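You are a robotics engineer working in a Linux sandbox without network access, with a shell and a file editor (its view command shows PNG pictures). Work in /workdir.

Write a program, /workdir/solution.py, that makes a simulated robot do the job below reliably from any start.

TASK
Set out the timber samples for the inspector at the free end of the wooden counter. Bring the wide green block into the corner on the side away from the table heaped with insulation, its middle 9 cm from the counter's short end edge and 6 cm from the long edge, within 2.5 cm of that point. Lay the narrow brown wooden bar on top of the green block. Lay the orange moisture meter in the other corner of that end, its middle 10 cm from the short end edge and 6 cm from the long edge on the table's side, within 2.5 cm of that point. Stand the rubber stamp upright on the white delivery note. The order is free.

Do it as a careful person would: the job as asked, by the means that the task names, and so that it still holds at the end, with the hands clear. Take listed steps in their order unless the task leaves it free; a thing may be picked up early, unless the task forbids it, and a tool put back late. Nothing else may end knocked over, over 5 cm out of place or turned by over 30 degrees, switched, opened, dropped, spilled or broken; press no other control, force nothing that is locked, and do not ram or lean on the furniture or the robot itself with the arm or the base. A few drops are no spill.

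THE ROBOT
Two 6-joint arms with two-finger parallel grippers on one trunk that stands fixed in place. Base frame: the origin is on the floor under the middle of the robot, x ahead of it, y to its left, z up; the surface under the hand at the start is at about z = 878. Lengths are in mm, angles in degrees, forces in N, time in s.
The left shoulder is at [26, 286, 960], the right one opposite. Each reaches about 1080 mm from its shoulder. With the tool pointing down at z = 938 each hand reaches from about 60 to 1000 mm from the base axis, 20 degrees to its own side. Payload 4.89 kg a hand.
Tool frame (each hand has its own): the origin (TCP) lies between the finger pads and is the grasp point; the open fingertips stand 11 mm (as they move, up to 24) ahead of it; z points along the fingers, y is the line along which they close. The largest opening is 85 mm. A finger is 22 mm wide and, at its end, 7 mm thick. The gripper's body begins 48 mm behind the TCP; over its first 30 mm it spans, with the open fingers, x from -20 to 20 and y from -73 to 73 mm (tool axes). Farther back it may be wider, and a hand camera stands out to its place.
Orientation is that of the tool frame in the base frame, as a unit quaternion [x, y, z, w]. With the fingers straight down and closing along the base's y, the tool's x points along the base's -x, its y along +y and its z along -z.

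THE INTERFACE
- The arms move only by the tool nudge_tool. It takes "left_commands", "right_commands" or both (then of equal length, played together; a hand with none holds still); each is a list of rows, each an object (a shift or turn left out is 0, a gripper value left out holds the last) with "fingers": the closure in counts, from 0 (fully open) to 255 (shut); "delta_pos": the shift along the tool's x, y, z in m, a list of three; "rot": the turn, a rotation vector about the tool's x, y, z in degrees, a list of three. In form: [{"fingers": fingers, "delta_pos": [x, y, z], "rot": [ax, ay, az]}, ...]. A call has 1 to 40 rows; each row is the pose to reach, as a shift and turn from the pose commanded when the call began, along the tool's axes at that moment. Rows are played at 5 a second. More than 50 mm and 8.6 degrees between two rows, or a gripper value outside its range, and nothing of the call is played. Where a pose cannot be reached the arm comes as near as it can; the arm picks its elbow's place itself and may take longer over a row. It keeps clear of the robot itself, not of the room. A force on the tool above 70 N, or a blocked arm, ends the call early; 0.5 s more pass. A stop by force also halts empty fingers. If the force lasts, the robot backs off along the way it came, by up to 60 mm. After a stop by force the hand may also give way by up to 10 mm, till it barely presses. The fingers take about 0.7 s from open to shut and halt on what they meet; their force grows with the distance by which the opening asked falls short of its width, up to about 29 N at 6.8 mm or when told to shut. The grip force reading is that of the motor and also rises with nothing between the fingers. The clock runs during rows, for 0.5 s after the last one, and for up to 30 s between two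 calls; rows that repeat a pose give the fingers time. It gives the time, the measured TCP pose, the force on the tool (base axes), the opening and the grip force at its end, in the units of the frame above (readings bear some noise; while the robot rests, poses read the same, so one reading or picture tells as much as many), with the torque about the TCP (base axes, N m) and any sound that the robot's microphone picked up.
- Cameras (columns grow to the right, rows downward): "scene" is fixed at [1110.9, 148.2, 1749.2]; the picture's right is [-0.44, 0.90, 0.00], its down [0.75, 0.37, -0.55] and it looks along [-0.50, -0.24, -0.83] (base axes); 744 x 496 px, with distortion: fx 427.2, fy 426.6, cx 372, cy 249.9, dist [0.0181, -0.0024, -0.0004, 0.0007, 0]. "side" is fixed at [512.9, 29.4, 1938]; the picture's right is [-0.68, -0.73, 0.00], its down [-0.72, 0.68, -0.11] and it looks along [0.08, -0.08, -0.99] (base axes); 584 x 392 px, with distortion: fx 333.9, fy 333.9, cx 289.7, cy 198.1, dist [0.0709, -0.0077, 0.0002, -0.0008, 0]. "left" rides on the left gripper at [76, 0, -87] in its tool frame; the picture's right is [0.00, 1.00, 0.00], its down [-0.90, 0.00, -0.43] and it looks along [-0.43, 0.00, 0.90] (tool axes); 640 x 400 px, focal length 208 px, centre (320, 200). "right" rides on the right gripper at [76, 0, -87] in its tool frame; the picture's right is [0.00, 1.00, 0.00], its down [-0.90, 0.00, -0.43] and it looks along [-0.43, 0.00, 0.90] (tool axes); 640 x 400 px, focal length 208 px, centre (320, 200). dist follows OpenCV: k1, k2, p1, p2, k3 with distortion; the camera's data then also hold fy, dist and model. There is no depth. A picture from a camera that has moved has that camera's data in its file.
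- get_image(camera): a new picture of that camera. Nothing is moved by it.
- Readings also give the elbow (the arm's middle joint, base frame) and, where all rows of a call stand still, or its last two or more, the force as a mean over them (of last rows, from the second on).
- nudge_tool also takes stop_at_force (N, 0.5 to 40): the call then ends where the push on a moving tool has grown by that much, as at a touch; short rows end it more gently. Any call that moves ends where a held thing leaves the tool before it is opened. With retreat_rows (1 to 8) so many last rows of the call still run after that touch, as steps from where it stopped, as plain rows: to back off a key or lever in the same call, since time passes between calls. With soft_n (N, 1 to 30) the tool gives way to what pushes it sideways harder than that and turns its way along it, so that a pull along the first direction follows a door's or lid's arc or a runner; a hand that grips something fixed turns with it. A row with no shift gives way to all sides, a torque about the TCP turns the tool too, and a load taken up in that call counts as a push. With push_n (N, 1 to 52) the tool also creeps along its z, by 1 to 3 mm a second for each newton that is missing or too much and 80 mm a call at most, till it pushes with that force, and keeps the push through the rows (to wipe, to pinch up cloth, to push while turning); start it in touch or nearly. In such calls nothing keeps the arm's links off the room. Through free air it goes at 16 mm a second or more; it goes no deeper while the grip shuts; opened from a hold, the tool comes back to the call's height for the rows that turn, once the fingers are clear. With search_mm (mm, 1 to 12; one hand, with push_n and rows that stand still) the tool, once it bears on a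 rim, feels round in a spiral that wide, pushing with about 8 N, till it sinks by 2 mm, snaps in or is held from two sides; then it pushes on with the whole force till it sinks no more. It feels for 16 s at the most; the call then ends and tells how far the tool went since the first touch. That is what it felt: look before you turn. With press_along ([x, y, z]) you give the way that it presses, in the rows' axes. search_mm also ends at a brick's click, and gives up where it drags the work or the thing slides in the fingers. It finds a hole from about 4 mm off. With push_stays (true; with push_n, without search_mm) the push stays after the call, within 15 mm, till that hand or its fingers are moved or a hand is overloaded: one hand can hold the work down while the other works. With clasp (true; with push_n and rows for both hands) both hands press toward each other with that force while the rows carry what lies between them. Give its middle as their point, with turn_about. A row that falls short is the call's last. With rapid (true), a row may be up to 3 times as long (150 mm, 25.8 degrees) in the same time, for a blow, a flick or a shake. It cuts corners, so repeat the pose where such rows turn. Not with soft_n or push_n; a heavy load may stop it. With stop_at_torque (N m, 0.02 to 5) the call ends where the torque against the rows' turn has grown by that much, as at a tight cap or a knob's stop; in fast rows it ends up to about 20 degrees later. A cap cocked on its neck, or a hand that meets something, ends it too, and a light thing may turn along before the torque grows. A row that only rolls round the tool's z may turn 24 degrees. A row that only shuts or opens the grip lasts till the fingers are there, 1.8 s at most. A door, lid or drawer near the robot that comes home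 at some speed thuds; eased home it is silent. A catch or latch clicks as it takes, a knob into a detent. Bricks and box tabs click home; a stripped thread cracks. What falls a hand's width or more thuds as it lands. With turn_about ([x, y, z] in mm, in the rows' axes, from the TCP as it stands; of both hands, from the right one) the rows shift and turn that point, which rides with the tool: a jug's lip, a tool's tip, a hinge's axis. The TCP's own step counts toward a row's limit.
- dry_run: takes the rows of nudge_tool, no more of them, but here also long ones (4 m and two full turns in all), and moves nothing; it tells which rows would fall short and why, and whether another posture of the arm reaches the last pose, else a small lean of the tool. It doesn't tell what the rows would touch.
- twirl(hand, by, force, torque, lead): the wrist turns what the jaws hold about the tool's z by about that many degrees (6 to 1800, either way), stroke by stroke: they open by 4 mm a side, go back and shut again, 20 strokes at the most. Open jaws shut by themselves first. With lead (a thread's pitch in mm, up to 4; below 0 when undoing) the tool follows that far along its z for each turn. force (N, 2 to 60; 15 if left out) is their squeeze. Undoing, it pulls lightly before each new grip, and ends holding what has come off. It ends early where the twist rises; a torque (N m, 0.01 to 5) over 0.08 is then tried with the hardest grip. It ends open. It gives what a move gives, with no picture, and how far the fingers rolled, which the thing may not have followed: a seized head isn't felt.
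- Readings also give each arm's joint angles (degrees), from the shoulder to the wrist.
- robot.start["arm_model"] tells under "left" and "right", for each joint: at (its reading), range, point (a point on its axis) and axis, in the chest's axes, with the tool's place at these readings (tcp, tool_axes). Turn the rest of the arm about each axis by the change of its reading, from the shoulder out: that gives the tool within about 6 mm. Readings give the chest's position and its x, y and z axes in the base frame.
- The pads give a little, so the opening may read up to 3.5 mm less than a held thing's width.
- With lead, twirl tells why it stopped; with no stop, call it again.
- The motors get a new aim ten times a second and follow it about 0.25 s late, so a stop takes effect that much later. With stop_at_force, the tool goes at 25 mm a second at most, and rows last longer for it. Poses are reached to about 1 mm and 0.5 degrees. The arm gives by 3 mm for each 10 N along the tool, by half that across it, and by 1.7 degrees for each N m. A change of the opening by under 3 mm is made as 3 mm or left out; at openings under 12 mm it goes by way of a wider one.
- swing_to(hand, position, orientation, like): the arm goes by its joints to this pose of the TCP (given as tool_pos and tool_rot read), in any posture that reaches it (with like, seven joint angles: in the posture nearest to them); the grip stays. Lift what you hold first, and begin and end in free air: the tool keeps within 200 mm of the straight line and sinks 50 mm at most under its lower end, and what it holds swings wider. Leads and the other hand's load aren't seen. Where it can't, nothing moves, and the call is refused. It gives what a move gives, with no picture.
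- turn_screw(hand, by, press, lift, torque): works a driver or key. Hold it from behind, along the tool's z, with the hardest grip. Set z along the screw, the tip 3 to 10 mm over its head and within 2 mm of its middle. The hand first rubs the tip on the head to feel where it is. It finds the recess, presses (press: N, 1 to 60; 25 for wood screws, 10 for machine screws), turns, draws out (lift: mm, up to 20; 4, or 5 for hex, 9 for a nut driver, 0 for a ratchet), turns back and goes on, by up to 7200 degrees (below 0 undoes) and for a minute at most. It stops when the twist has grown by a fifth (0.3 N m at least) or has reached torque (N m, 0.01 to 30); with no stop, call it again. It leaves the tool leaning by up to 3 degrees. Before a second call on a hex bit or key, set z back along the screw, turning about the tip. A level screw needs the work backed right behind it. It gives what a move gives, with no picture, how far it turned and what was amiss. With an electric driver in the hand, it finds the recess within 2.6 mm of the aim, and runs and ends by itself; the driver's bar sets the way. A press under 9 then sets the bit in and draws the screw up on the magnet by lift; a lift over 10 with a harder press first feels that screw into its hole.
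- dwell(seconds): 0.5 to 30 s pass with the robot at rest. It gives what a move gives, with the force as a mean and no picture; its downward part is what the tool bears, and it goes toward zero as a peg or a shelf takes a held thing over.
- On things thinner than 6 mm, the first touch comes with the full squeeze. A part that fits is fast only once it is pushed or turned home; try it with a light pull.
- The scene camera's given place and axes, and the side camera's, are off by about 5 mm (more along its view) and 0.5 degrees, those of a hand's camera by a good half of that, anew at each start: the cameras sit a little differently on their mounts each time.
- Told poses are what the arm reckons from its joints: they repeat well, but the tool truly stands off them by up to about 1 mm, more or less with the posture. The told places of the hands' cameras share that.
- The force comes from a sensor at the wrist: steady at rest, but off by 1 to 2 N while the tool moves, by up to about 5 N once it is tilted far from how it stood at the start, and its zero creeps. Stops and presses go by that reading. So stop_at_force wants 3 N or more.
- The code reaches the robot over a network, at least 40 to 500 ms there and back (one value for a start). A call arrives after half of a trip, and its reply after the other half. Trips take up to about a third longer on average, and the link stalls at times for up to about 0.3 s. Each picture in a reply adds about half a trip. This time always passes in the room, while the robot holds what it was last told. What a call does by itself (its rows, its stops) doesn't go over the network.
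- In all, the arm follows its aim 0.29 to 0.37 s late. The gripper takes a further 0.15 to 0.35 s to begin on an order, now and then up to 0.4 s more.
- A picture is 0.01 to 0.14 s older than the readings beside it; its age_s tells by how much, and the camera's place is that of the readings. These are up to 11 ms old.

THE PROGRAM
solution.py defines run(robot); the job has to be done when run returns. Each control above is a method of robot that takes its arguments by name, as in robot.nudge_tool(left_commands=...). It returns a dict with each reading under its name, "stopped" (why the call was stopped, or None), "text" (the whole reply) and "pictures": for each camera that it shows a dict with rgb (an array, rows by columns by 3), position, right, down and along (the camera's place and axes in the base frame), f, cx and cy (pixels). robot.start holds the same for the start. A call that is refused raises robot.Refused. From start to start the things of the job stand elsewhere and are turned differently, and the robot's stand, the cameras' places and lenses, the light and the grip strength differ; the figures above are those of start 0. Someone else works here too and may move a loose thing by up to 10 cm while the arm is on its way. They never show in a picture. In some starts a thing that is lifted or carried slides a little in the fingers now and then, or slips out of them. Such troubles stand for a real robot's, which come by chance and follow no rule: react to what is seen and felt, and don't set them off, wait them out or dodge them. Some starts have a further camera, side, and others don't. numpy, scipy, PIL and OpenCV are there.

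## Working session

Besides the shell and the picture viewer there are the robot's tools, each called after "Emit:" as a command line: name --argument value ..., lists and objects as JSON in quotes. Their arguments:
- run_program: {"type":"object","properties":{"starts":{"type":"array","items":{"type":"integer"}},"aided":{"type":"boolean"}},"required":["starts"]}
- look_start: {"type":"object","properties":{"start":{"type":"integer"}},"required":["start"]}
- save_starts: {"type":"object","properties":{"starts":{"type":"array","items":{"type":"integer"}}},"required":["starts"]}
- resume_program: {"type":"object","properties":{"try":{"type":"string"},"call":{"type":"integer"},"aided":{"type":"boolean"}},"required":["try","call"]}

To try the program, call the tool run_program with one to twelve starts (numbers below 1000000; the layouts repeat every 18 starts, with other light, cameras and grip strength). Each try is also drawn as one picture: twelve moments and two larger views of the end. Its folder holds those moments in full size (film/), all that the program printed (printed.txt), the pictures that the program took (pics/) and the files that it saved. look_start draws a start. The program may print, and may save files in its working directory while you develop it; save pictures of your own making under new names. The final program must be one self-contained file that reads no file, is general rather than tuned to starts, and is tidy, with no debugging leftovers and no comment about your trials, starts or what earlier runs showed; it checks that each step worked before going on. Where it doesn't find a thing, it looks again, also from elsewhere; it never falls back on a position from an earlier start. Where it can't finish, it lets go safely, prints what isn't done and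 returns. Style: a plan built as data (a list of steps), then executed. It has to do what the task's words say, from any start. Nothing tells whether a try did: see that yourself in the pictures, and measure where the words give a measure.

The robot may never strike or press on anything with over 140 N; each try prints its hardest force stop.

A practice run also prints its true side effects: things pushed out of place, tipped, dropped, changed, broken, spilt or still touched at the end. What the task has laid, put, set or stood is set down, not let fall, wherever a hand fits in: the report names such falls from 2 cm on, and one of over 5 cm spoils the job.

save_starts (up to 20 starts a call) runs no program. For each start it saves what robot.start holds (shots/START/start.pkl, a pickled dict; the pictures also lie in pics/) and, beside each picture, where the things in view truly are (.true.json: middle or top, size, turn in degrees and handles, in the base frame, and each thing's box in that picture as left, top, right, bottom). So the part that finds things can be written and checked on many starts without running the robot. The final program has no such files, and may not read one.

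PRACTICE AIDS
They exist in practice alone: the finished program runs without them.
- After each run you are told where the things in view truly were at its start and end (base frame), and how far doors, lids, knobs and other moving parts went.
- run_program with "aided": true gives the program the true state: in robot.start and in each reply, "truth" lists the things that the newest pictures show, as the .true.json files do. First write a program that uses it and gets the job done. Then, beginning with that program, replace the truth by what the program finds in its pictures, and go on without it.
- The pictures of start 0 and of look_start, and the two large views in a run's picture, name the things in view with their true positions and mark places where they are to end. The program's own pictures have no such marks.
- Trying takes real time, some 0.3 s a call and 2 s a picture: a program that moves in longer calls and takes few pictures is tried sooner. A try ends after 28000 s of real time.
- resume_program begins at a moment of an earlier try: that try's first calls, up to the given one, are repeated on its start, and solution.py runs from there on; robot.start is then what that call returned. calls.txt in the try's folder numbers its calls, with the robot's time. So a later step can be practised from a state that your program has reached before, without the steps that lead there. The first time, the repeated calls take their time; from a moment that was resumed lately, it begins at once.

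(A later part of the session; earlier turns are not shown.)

Emit:
run_program --starts '[112,113,114,115,116,117,118,119,120,121,122,125]'

```text
start 112: the program ran to its end; ended at 593 s after 343 calls; force stops 0; side effects: none; picture: runs/017_start112/film.png
truly, at the start (base frame, mm): moisture meter middle [1007.0, -18.0, 892.0], turned 0.0 degrees; counter frame middle [737.0, 603.0, 439.0], turned -90.0 degrees; rubber stamp middle [433.0, -233.0, 917.0], turned 87.0 degrees; delivery note middle [770.0, -140.0, 878.0], its own corners [[581.0, -60.0, 878.0], [677.0, -323.0, 878.0], [959.0, -220.0, 878.0], [863.0, 43.0, 878.0]], 100% lying open; treated block middle [521.0, -102.0, 897.0], turned -90.0 degrees; rough cleat middle [872.0, 160.0, 897.0], turned -21.0 degrees
truly, at the end (base frame, mm): moisture meter middle [1012.0, -250.0, 892.0], turned 150.0 degrees; counter frame middle [737.0, 603.0, 439.0], turned -90.0 degrees; rubber stamp middle [771.0, -136.0, 917.0], turned 82.0 degrees; delivery note middle [770.0, -140.0, 878.0], its own corners [[581.0, -60.0, 878.0], [677.0, -323.0, 878.0], [959.0, -220.0, 878.0], [863.0, 43.0, 878.0]], 100% lying open; treated block middle [459.0, -257.0, 897.0], turned -90.0 degrees; rough cleat middle [459.0, -256.0, 935.0], turned 89.0 degrees; flooring plank middle [540.0, 580.0, 955.0], turned -83.0 degrees; flooring plank middle [560.0, 575.0, 941.0], turned -85.0 degrees; flooring plank middle [550.0, 535.0, 927.0], turned -83.0 degrees; flooring plank middle [490.0, 900.0, 913.0], turned -87.0 degrees; flooring plank middle [510.0, 880.0, 899.0], turned -87.0 degrees
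truly, parts that move: moisture meter power switch turns from 0 (shut) to 50 (open) degrees: -0 at the start, -0 to -0 on the way, -0 at the end
Moving the bar: it slides in the jaws; looking again.
Moving the bar: it slides in the jaws; looking again.
Moving the meter: it slides in the jaws; looking again.
Everything was seen in its place.

start 113: the program ran to its end; ended at 429 s after 262 calls; force stops 0; side effects: none; picture: runs/017_start113/film.png
truly, at the start (base frame, mm): moisture meter middle [983.0, 19.0, 892.0], turned 0.0 degrees; counter frame middle [687.0, 603.0, 439.0], turned -90.0 degrees; rubber stamp middle [418.0, -295.0, 917.0], turned -123.0 degrees; delivery note middle [720.0, -140.0, 878.0], its own corners [[531.0, -60.0, 878.0], [627.0, -323.0, 878.0], [909.0, -220.0, 878.0], [813.0, 43.0, 878.0]], 100% lying open; treated block middle [463.0, -140.0, 897.0], turned -90.0 degrees; rough cleat middle [825.0, 125.0, 897.0], turned -40.0 degrees
truly, at the end (base frame, mm): moisture meter middle [964.0, -249.0, 892.0], turned 165.0 degrees; counter frame middle [687.0, 603.0, 439.0], turned -90.0 degrees; rubber stamp middle [721.0, -139.0, 917.0], turned -128.0 degrees; delivery note middle [720.0, -140.0, 878.0], its own corners [[531.0, -60.0, 878.0], [627.0, -323.0, 878.0], [909.0, -220.0, 878.0], [813.0, 43.0, 878.0]], 100% lying open; treated block middle [410.0, -260.0, 897.0], turned -90.0 degrees; rough cleat middle [409.0, -261.0, 935.0], turned -90.0 degrees; flooring plank middle [490.0, 580.0, 955.0], turned -83.0 degrees; flooring plank middle [510.0, 575.0, 941.0], turned -85.0 degrees; flooring plank middle [500.0, 535.0, 927.0], turned -83.0 degrees; flooring plank middle [440.0, 900.0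, 913.0], turned -87.0 degrees; flooring plank middle [460.0, 880.0, 899.0], turned -87.0 degrees
truly, parts that move: moisture meter power switch turns from 0 (shut) to 50 (open) degrees: -0 at the start, -0 to -0 on the way, -0 at the end
Moving the bar: it slides in the jaws; looking again.
Everything was seen in its place.

start 114: the program ran to its end; ended at 550 s after 323 calls; force stops 0; side effects: none; picture: runs/017_start114/film.png
truly, at the start (base frame, mm): moisture meter middle [1027.0, 241.0, 892.0], turned 0.0 degrees; counter frame middle [737.0, 603.0, 439.0], turned -90.0 degrees; rubber stamp middle [553.0, -290.0, 917.0], turned 95.0 degrees; delivery note middle [770.0, -140.0, 878.0], its own corners [[581.0, -60.0, 878.0], [677.0, -323.0, 878.0], [959.0, -220.0, 878.0], [863.0, 43.0, 878.0]], 100% lying open; treated block middle [471.0, 45.0, 897.0], turned -90.0 degrees; rough cleat middle [858.0, 125.0, 897.0], turned 106.0 degrees; flooring plank middle [550.0, 535.0, 927.0], turned -83.0 degrees; flooring plank middle [540.0, 580.0, 955.0], turned -83.0 degrees; flooring plank middle [560.0, 575.0, 941.0], turned -85.0 degrees
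truly, at the end (base frame, mm): moisture meter middle [1011.0, -254.0, 892.0], turned 150.0 degrees; counter frame middle [737.0, 603.0, 439.0], turned -90.0 degrees; rubber stamp middle [769.0, -140.0, 917.0], turned 93.0 degrees; delivery note middle [770.0, -140.0, 878.0], its own corners [[581.0, -60.0, 878.0], [677.0, -323.0, 878.0], [959.0, -220.0, 878.0], [863.0, 43.0, 878.0]], 100% lying open; treated block middle [458.0, -262.0, 897.0], turned -90.0 degrees; rough cleat middle [459.0, -263.0, 935.0], turned 90.0 degrees; flooring plank middle [540.0, 580.0, 955.0], turned -83.0 degrees; flooring plank middle [560.0, 575.0, 941.0], turned -85.0 degrees; flooring plank middle [550.0, 535.0, 927.0], turned -83.0 degrees; flooring plank middle [490.0, 900.0, 913.0], turned -87.0 degrees; flooring plank middle [510.0, 880.0, 899.0], turned -87.0 degrees; flooring plank middle [500.0, 895.0, 885.0], turned -87.0 degrees
truly, parts that move: moisture meter power switch turns from 0 (shut) to 50 (open) degrees: -0 at the start, -0 to -0 on the way, -0 at the end
Moving the meter: something is not where it was expected; looking again.
Everything was seen in its place.

start 115: the program ran to its end; ended at 458 s after 292 calls; force stops 0; side effects: none; picture: runs/017_start115/film.png
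truly, at the start (base frame, mm): moisture meter middle [927.0, 499.0, 892.0], turned 0.0 degrees; counter frame middle [637.0, 703.0, 439.0], turned -90.0 degrees; rubber stamp middle [426.0, -66.0, 917.0], turned 90.0 degrees; delivery note middle [670.0, -40.0, 878.0], its own corners [[481.0, 40.0, 878.0], [577.0, -223.0, 878.0], [859.0, -120.0, 878.0], [763.0, 143.0, 878.0]], 100% lying open; treated block middle [391.0, 120.0, 897.0], turned -90.0 degrees; rough cleat middle [716.0, 226.0, 897.0], turned -88.0 degrees
truly, at the end (base frame, mm): moisture meter middle [911.0, -153.0, 892.0], turned 0.0 degrees; counter frame middle [637.0, 703.0, 439.0], turned -90.0 degrees; rubber stamp middle [670.0, -39.0, 917.0], turned 97.0 degrees; delivery note middle [670.0, -40.0, 878.0], its own corners [[481.0, 40.0, 878.0], [577.0, -223.0, 878.0], [859.0, -120.0, 878.0], [763.0, 143.0, 878.0]], 100% lying open; treated block middle [364.0, -160.0, 897.0], turned -90.0 degrees; rough cleat middle [363.0, -160.0, 935.0], turned -90.0 degrees; flooring plank middle [440.0, 680.0, 955.0], turned -83.0 degrees; flooring plank middle [460.0, 675.0, 941.0], turned -85.0 degrees; flooring plank middle [450.0, 635.0, 927.0], turned -83.0 degrees; flooring plank middle [410.0, 980.0, 899.0], turned -87.0 degrees; flooring plank middle [390.0, 1000.0, 913.0], turned -87.0 degrees
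truly, parts that move: moisture meter power switch turns from 0 (shut) to 50 (open) degrees: -0 at the start, -0 to -0 on the way, -0 at the end
Moving the block: something is not where it was expected; looking again.
Moving the meter: it slides in the jaws; looking again.
Everything was seen in its place.

start 116: the program ran to its end; ended at 463 s after 300 calls; force stops 0; side effects: none; picture: runs/017_start116/film.png
truly, at the start (base frame, mm): moisture meter middle [709.0, 218.0, 892.0], turned 0.0 degrees; counter frame middle [637.0, 703.0, 439.0], turned -90.0 degrees; rubber stamp middle [338.0, -22.0, 917.0], turned 170.0 degrees; delivery note middle [670.0, -40.0, 878.0], its own corners [[481.0, 40.0, 878.0], [577.0, -223.0, 878.0], [859.0, -120.0, 878.0], [763.0, 143.0, 878.0]], 100% lying open; treated block middle [408.0, 195.0, 897.0], turned -90.0 degrees; rough cleat middle [844.0, 226.0, 897.0], turned 101.0 degrees; moisture meter power switch middle [709.0, 178.0, 922.0], turned to -0.0 degrees (shut 0.0, open 50.0); flooring plank middle [450.0, 635.0, 927.0], turned -83.0 degrees; flooring plank middle [460.0, 675.0, 941.0], turned -85.0 degrees; flooring plank middle [440.0, 680.0, 955.0], turned -83.0 degrees
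truly, at the end (base frame, mm): moisture meter middle [910.0, -150.0, 892.0], turned 0.0 degrees; counter frame middle [637.0, 703.0, 439.0], turned -90.0 degrees; rubber stamp middle [669.0, -41.0, 917.0], turned 169.0 degrees; delivery note middle [670.0, -40.0, 878.0], its own corners [[481.0, 40.0, 878.0], [577.0, -223.0, 878.0], [859.0, -120.0, 878.0], [763.0, 143.0, 878.0]], 100% lying open; treated block middle [357.0, -160.0, 897.0], turned -90.0 degrees; rough cleat middle [356.0, -162.0, 935.0], turned 90.0 degrees; flooring plank middle [440.0, 680.0, 955.0], turned -83.0 degrees; flooring plank middle [460.0, 675.0, 941.0], turned -85.0 degrees; flooring plank middle [450.0, 635.0, 927.0], turned -83.0 degrees; flooring plank middle [410.0, 980.0, 899.0], turned -87.0 degrees; flooring plank middle [390.0, 1000.0, 913.0], turned -87.0 degrees
truly, parts that move: moisture meter power switch turns from 0 (shut) to 50 (open) degrees: -0 at the start, -0 to -0 on the way, -0 at the end
Moving the bar: it slides in the jaws; looking again.
Moving the bar: it slides in the jaws; looking again.
Everything was seen in its place.

start 117: the program ran to its end; ended at 351 s after 198 calls; force stops 0; side effects: none; picture: runs/017_start117/film.png
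truly, at the start (base frame, mm): moisture meter middle [911.0, 274.0, 892.0], turned 0.0 degrees; counter frame middle [687.0, 753.0, 439.0], turned -90.0 degrees; rubber stamp middle [471.0, -152.0, 917.0], turned -68.0 degrees; delivery note middle [720.0, 10.0, 878.0], its own corners [[531.0, 90.0, 878.0], [627.0, -173.0, 878.0], [909.0, -70.0, 878.0], [813.0, 193.0, 878.0]], 100% lying open; treated block middle [389.0, 41.0, 897.0], turned -90.0 degrees; rough cleat middle [833.0, 317.0, 897.0], turned -83.0 degrees; flooring plank middle [500.0, 685.0, 927.0], turned -83.0 degrees; flooring plank middle [490.0, 730.0, 955.0], turned -83.0 degrees; flooring plank middle [510.0, 725.0, 941.0], turned -85.0 degrees
truly, at the end (base frame, mm): moisture meter middle [961.0, -101.0, 892.0], turned 30.0 degrees; counter frame middle [687.0, 753.0, 439.0], turned -90.0 degrees; rubber stamp middle [720.0, 12.0, 917.0], turned -70.0 degrees; delivery note middle [720.0, 10.0, 878.0], its own corners [[531.0, 90.0, 878.0], [627.0, -173.0, 878.0], [909.0, -70.0, 878.0], [813.0, 193.0, 878.0]], 100% lying open; treated block middle [408.0, -108.0, 897.0], turned -90.0 degrees; rough cleat middle [407.0, -109.0, 935.0], turned -91.0 degrees; flooring plank middle [490.0, 730.0, 955.0], turned -83.0 degrees; flooring plank middle [510.0, 725.0, 941.0], turned -85.0 degrees; flooring plank middle [500.0, 685.0, 927.0], turned -83.0 degrees
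truly, parts that move: moisture meter power switch turns from 0 (shut) to 50 (open) degrees: -0 at the start, -0 to -0 on the way, -0 at the end
Everything was seen in its place.

start 118: the program ran to its end; ended at 524 s after 312 calls; force stops 0; side effects: none; picture: runs/017_start118/film.png
truly, at the start (base frame, mm): moisture meter middle [888.0, 220.0, 892.0], turned 0.0 degrees; counter frame middle [687.0, 703.0, 439.0], turned -90.0 degrees; rubber stamp middle [424.0, -102.0, 917.0], turned 111.0 degrees; delivery note middle [720.0, -40.0, 878.0], its own corners [[531.0, 40.0, 878.0], [627.0, -223.0, 878.0], [909.0, -120.0, 878.0], [813.0, 143.0, 878.0]], 100% lying open; treated block middle [420.0, 65.0, 897.0], turned -90.0 degrees; rough cleat middle [666.0, 224.0, 897.0], turned -39.0 degrees
truly, at the end (base frame, mm): moisture meter middle [961.0, -151.0, 892.0], turned -60.0 degrees; counter frame middle [687.0, 703.0, 439.0], turned -90.0 degrees; rubber stamp middle [720.0, -39.0, 917.0], turned 110.0 degrees; delivery note middle [720.0, -40.0, 878.0], its own corners [[531.0, 40.0, 878.0], [627.0, -223.0, 878.0], [909.0, -120.0, 878.0], [813.0, 143.0, 878.0]], 100% lying open; treated block middle [409.0, -161.0, 897.0], turned -90.0 degrees; rough cleat middle [408.0, -159.0, 935.0], turned -91.0 degrees; flooring plank middle [490.0, 680.0, 955.0], turned -83.0 degrees; flooring plank middle [510.0, 675.0, 941.0], turned -85.0 degrees; flooring plank middle [500.0, 635.0, 927.0], turned -83.0 degrees; flooring plank middle [460.0, 980.0, 899.0], turned -87.0 degrees; flooring plank middle [440.0, 1000.0, 913.0], turned -87.0 degrees; flooring plank middle [450.0, 995.0, 885.0], turned -87.0 degrees
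truly, parts that move: moisture meter power switch turns from 0 (shut) to 50 (open) degrees: -0 at the start, -0 to -0 on the way, -0 at the end
Moving the stamp: it slides in the jaws; looking again.
Moving the stamp: it slides in the jaws; looking again.
Everything was seen in its place.

start 119: the program ran to its end; ended at 543 s after 339 calls; force stops 0; side effects: none; picture: runs/017_start119/film.png
truly, at the start (base frame, mm): moisture meter middle [890.0, 528.0, 892.0], turned 0.0 degrees; counter frame middle [587.0, 754.0, 439.0], turned -90.0 degrees; rubber stamp middle [302.0, 49.0, 917.0], turned -131.0 degrees; delivery note middle [620.0, 10.0, 878.0], its own corners [[431.0, 90.0, 878.0], [527.0, -173.0, 878.0], [809.0, -70.0, 878.0], [713.0, 193.0, 878.0]], 100% lying open; treated block middle [290.0, 318.0, 897.0], turned -90.0 degrees; rough cleat middle [640.0, 280.0, 897.0], turned -64.0 degrees; flooring plank middle [400.0, 685.0, 927.0], turned -83.0 degrees; flooring plank middle [390.0, 730.0, 955.0], turned -83.0 degrees; flooring plank middle [410.0, 725.0, 941.0], turned -85.0 degrees
truly, at the end (base frame, mm): moisture meter middle [862.0, -106.0, 892.0], turned 0.0 degrees; counter frame middle [587.0, 754.0, 439.0], turned -90.0 degrees; rubber stamp middle [620.0, 10.0, 917.0], turned -134.0 degrees; delivery note middle [620.0, 10.0, 878.0], its own corners [[431.0, 90.0, 878.0], [527.0, -173.0, 878.0], [809.0, -70.0, 878.0], [713.0, 193.0, 878.0]], 100% lying open; treated block middle [303.0, -114.0, 897.0], turned -90.0 degrees; rough cleat middle [304.0, -115.0, 935.0], turned -90.0 degrees; flooring plank middle [390.0, 730.0, 955.0], turned -83.0 degrees; flooring plank middle [410.0,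 725.0, 941.0], turned -85.0 degrees; flooring plank middle [400.0, 685.0, 927.0], turned -83.0 degrees; flooring plank middle [360.0, 1030.0, 899.0], turned -87.0 degrees
truly, parts that move: moisture meter power switch turns from 0 (shut) to 50 (open) degrees: -0 at the start, -0 to -0 on the way, -0 at the end
Moving the block: something is not where it was expected; looking again.
Moving the bar: it slides in the jaws; looking again.
Moving the bar: it slides in the jaws; looking again.
Moving the meter: it slides in the jaws; looking again.
Moving the meter: it slides in the jaws; looking again.
Moving the meter: it slides in the jaws; looking again.
Moving the meter: it slides in the jaws; looking again.
Everything was seen in its place.

start 120: the program ran to its end; ended at 389 s after 238 calls; force stops 0; side effects: none; picture: runs/017_start120/film.png
truly, at the start (base frame, mm): moisture meter middle [883.0, 314.0, 892.0], turned 0.0 degrees; counter frame middle [687.0, 603.0, 439.0], turned -90.0 degrees; rubber stamp middle [493.0, -15.0, 917.0], turned 77.0 degrees; delivery note middle [720.0, -140.0, 878.0], its own corners [[531.0, -60.0, 878.0], [627.0, -323.0, 878.0], [909.0, -220.0, 878.0], [813.0, 43.0, 878.0]], 100% lying open; treated block middle [399.0, -193.0, 897.0], turned -90.0 degrees; rough cleat middle [685.0, 187.0, 897.0], turned 2.0 degrees; flooring plank middle [490.0, 580.0, 955.0], turned -83.0 degrees; flooring plank middle [510.0, 575.0, 941.0], turned -85.0 degrees; flooring plank middle [500.0, 535.0, 927.0], turned -83.0 degrees; flooring plank middle [460.0, 880.0, 899.0], turned -87.0 degrees; flooring plank middle [440.0, 900.0, 913.0], turned -87.0 degrees
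truly, at the end (base frame, mm): moisture meter middle [963.0, -250.0, 892.0], turned -15.0 degrees; counter frame middle [687.0, 603.0, 439.0], turned -90.0 degrees; rubber stamp middle [721.0, -139.0, 917.0], turned 80.0 degrees; delivery note middle [720.0, -140.0, 878.0], its own corners [[531.0, -60.0, 878.0], [627.0, -323.0, 878.0], [909.0, -220.0, 878.0], [813.0, 43.0, 878.0]], 100% lying open; treated block middle [410.0, -259.0, 897.0], turned -87.0 degrees; rough cleat middle [410.0, -261.0, 935.0], turned -88.0 degrees; flooring plank middle [490.0, 580.0, 955.0], turned -83.0 degrees; flooring plank middle [510.0, 575.0, 941.0], turned -85.0 degrees; flooring plank middle [500.0, 535.0, 927.0], turned -83.0 degrees; flooring plank middle [440.0, 900.0, 913.0], turned -87.0 degrees; flooring plank middle [460.0, 880.0, 899.0], turned -87.0 degrees
truly, parts that move: moisture meter power switch turns from 0 (shut) to 50 (open) degrees: -0 at the start, -0 to -0 on the way, -0 at the end
Everything was seen in its place.

start 121: the program ran to its end; ended at 462 s after 260 calls; force stops 0; side effects: none; picture: runs/017_start121/film.png
truly, at the start (base frame, mm): moisture meter middle [971.0, 300.0, 892.0], turned 0.0 degrees; counter frame middle [687.0, 653.0, 439.0], turned -90.0 degrees; rubber stamp middle [434.0, 47.0, 917.0], turned 166.0 degrees; delivery note middle [720.0, -90.0, 878.0], its own corners [[531.0, -10.0, 878.0], [627.0, -273.0, 878.0], [909.0, -170.0, 878.0], [813.0, 93.0, 878.0]], 100% lying open; treated block middle [446.0, 207.0, 897.0], turned -90.0 degrees; rough cleat middle [870.0, 168.0, 897.0], turned 61.0 degrees; flooring plank middle [500.0, 585.0, 927.0], turned -83.0 degrees; flooring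 plank middle [490.0, 630.0, 955.0], turned -83.0 degrees; flooring plank middle [510.0, 625.0, 941.0], turned -85.0 degrees
truly, at the end (base frame, mm): moisture meter middle [962.0, -202.0, 892.0], turned -15.0 degrees; counter frame middle [687.0, 653.0, 439.0], turned -90.0 degrees; rubber stamp middle [721.0, -91.0, 917.0], turned 170.0 degrees; delivery note middle [720.0, -90.0, 878.0], its own corners [[531.0, -10.0, 878.0], [627.0, -273.0, 878.0], [909.0, -170.0, 878.0], [813.0, 93.0, 878.0]], 100% lying open; treated block middle [409.0, -212.0, 897.0], turned -90.0 degrees; rough cleat middle [409.0, -212.0, 935.0], turned 90.0 degrees; flooring plank middle [490.0, 630.0, 955.0], turned -83.0 degrees; flooring plank middle [510.0, 625.0, 941.0], turned -85.0 degrees; flooring plank middle [500.0, 585.0, 927.0], turned -83.0 degrees; flooring plank middle [460.0, 930.0, 899.0], turned -87.0 degrees; flooring plank middle [440.0, 950.0, 913.0], turned -87.0 degrees
truly, parts that move: moisture meter power switch turns from 0 (shut) to 50 (open) degrees: -0 at the start, -0 to -0 on the way, -0 at the end
Everything was seen in its place.

start 122: the program ran to its end; ended at 520 s after 315 calls; force stops 0; side effects: none; picture: runs/017_start122/film.png
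truly, at the start (base frame, mm): moisture meter middle [990.0, 383.0, 892.0], turned 0.0 degrees; counter frame middle [687.0, 653.0, 439.0], turned -90.0 degrees; rubber stamp middle [468.0, -270.0, 917.0], turned 167.0 degrees; delivery note middle [720.0, -90.0, 878.0], its own corners [[531.0, -10.0, 878.0], [627.0, -273.0, 878.0], [909.0, -170.0, 878.0], [813.0, 93.0, 878.0]], 100% lying open; treated block middle [438.0, 204.0, 897.0], turned -90.0 degrees; rough cleat middle [738.0, 177.0, 897.0], turned 90.0 degrees; flooring plank middle [500.0, 585.0, 927.0], turned -83.0 degrees; flooring plank middle [490.0, 630.0, 955.0], turned -83.0 degrees; flooring plank middle [510.0, 625.0, 941.0], turned -85.0 degrees
truly, at the end (base frame, mm): moisture meter middle [962.0, -205.0, 892.0], turned -15.0 degrees; counter frame middle [687.0, 653.0, 439.0], turned -90.0 degrees; rubber stamp middle [720.0, -90.0, 917.0], turned 170.0 degrees; delivery note middle [720.0, -90.0, 878.0], its own corners [[531.0, -10.0, 878.0], [627.0, -273.0, 878.0], [909.0, -170.0, 878.0], [813.0, 93.0, 878.0]], 100% lying open; treated block middle [406.0, -212.0, 897.0], turned -90.0 degrees; rough cleat middle [407.0, -213.0, 935.0], turned 90.0 degrees; flooring plank middle [490.0, 630.0, 955.0], turned -83.0 degrees; flooring plank middle [510.0, 625.0, 941.0], turned -85.0 degrees; flooring plank middle [500.0, 585.0, 927.0], turned -83.0 degrees; flooring plank middle [460.0, 930.0, 899.0], turned -87.0 degrees; flooring plank middle [440.0, 950.0, 913.0], turned -87.0 degrees; flooring plank middle [450.0, 945.0, 885.0], turned -87.0 degrees
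truly, parts that move: moisture meter power switch turns from 0 (shut) to 50 (open) degrees: -0 at the start, -0 to -0 on the way, -0 at the end
Moving the bar: it slides in the jaws; looking again.
Moving the meter: something is not where it was expected; looking again.
Everything was seen in its place.

start 125: the program ran to its end; ended at 546 s after 279 calls; force stops 0; side effects: none; picture: runs/017_start125/film.png
truly, at the start (base frame, mm): moisture meter middle [705.0, 415.0, 892.0], turned 0.0 degrees; counter frame middle [637.0, 753.0, 439.0], turned -90.0 degrees; rubber stamp middle [417.0, -3.0, 917.0], turned 127.0 degrees; delivery note middle [670.0, 10.0, 878.0], its own corners [[481.0, 90.0, 878.0], [577.0, -173.0, 878.0], [859.0, -70.0, 878.0], [763.0, 193.0, 878.0]], 100% lying open; treated block middle [347.0, 315.0, 897.0], turned -90.0 degrees; rough cleat middle [628.0, 294.0, 897.0], turned 104.0 degrees; moisture meter power switch middle [705.0, 375.0, 922.0], turned to -0.0 degrees (shut 0.0, open 50.0); flooring plank middle [450.0, 685.0, 927.0], turned -83.0 degrees; flooring plank middle [440.0, 730.0, 955.0], turned -83.0 degrees; flooring plank middle [460.0, 725.0, 941.0], turned -85.0 degrees
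truly, at the end (base frame, mm): moisture meter middle [910.0, -103.0, 892.0], turned 14.0 degrees; counter frame middle [637.0, 753.0, 439.0], turned -90.0 degrees; rubber stamp middle [668.0, 9.0, 917.0], turned 128.0 degrees; delivery note middle [670.0, 10.0, 878.0], its own corners [[481.0, 90.0, 878.0], [577.0, -173.0, 878.0], [859.0, -70.0, 878.0], [763.0, 193.0, 878.0]], 100% lying open; treated block middle [355.0, -111.0, 897.0], turned -90.0 degrees; rough cleat middle [353.0, -111.0, 935.0], turned 90.0 degrees; flooring plank middle [440.0, 730.0, 955.0], turned -83.0 degrees; flooring plank middle [460.0, 725.0, 941.0], turned -85.0 degrees; flooring plank middle [450.0, 685.0, 927.0], turned -83.0 degrees
truly, parts that move: moisture meter power switch turns from 0 (shut) to 50 (open) degrees: -0 at the start, -0 to -0 on the way, -0 at the end
Moving the bar: it slides in the jaws; looking again.
Everything was seen in its place.
```

```bash
cd /workdir && cp solution.py dev/solution_017.py
```

```text
(no output)
```

View /workdir/runs/017_start125/film.png

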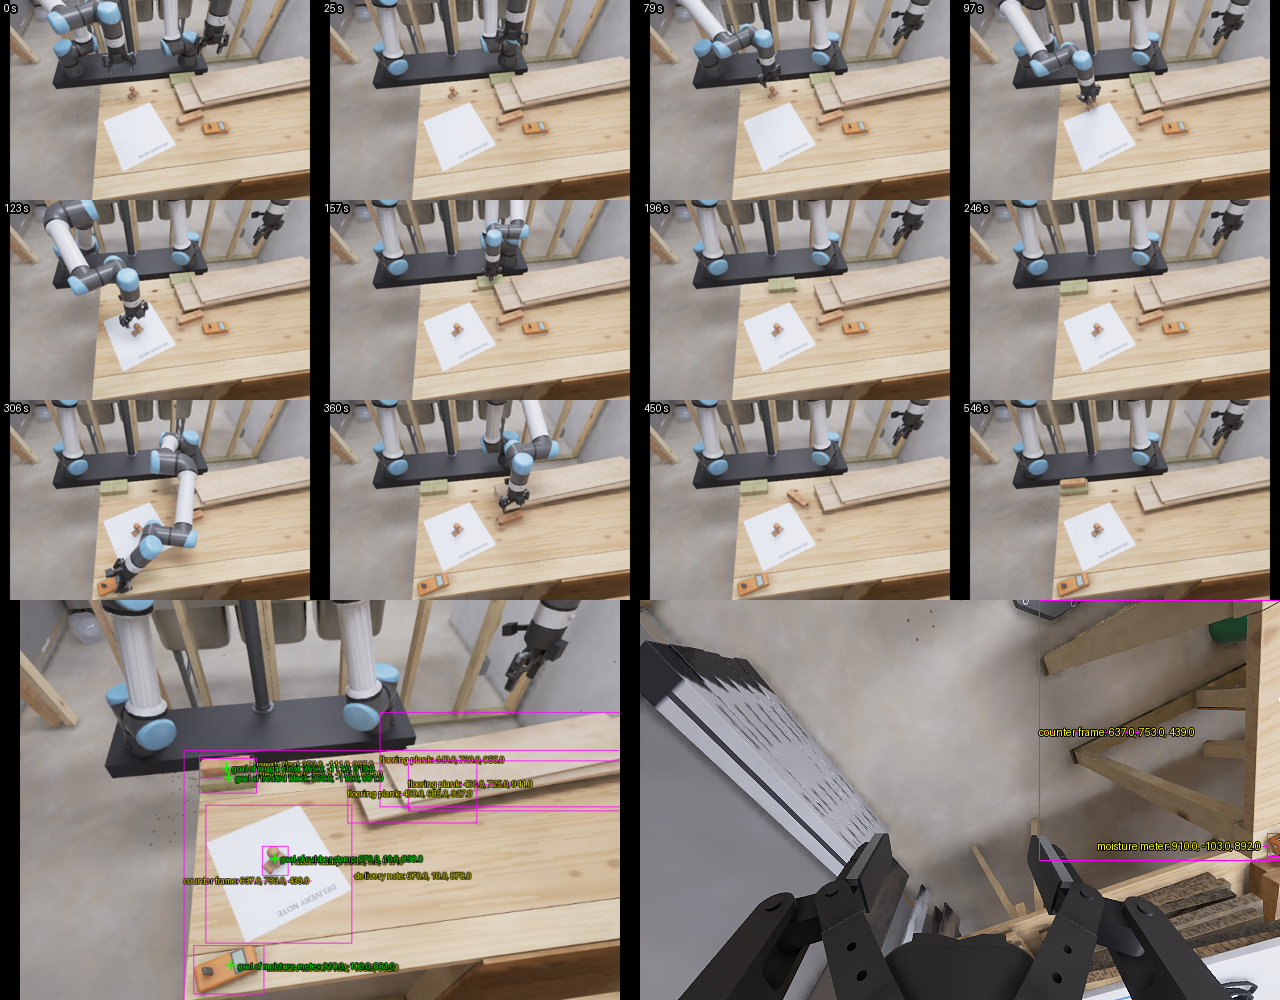

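```bash
cd /workdir && cmp solution.py dev/solution_017.py && echo same && wc -l solution.py && ls runs | tail -15
```

```text
same
1433 solution.py
016_start109
016_start26
016_start28
017_start112
017_start113
017_start114
017_start115
017_start116
017_start117
017_start118
017_start119
017_start120
017_start121
017_start122
017_start125
```

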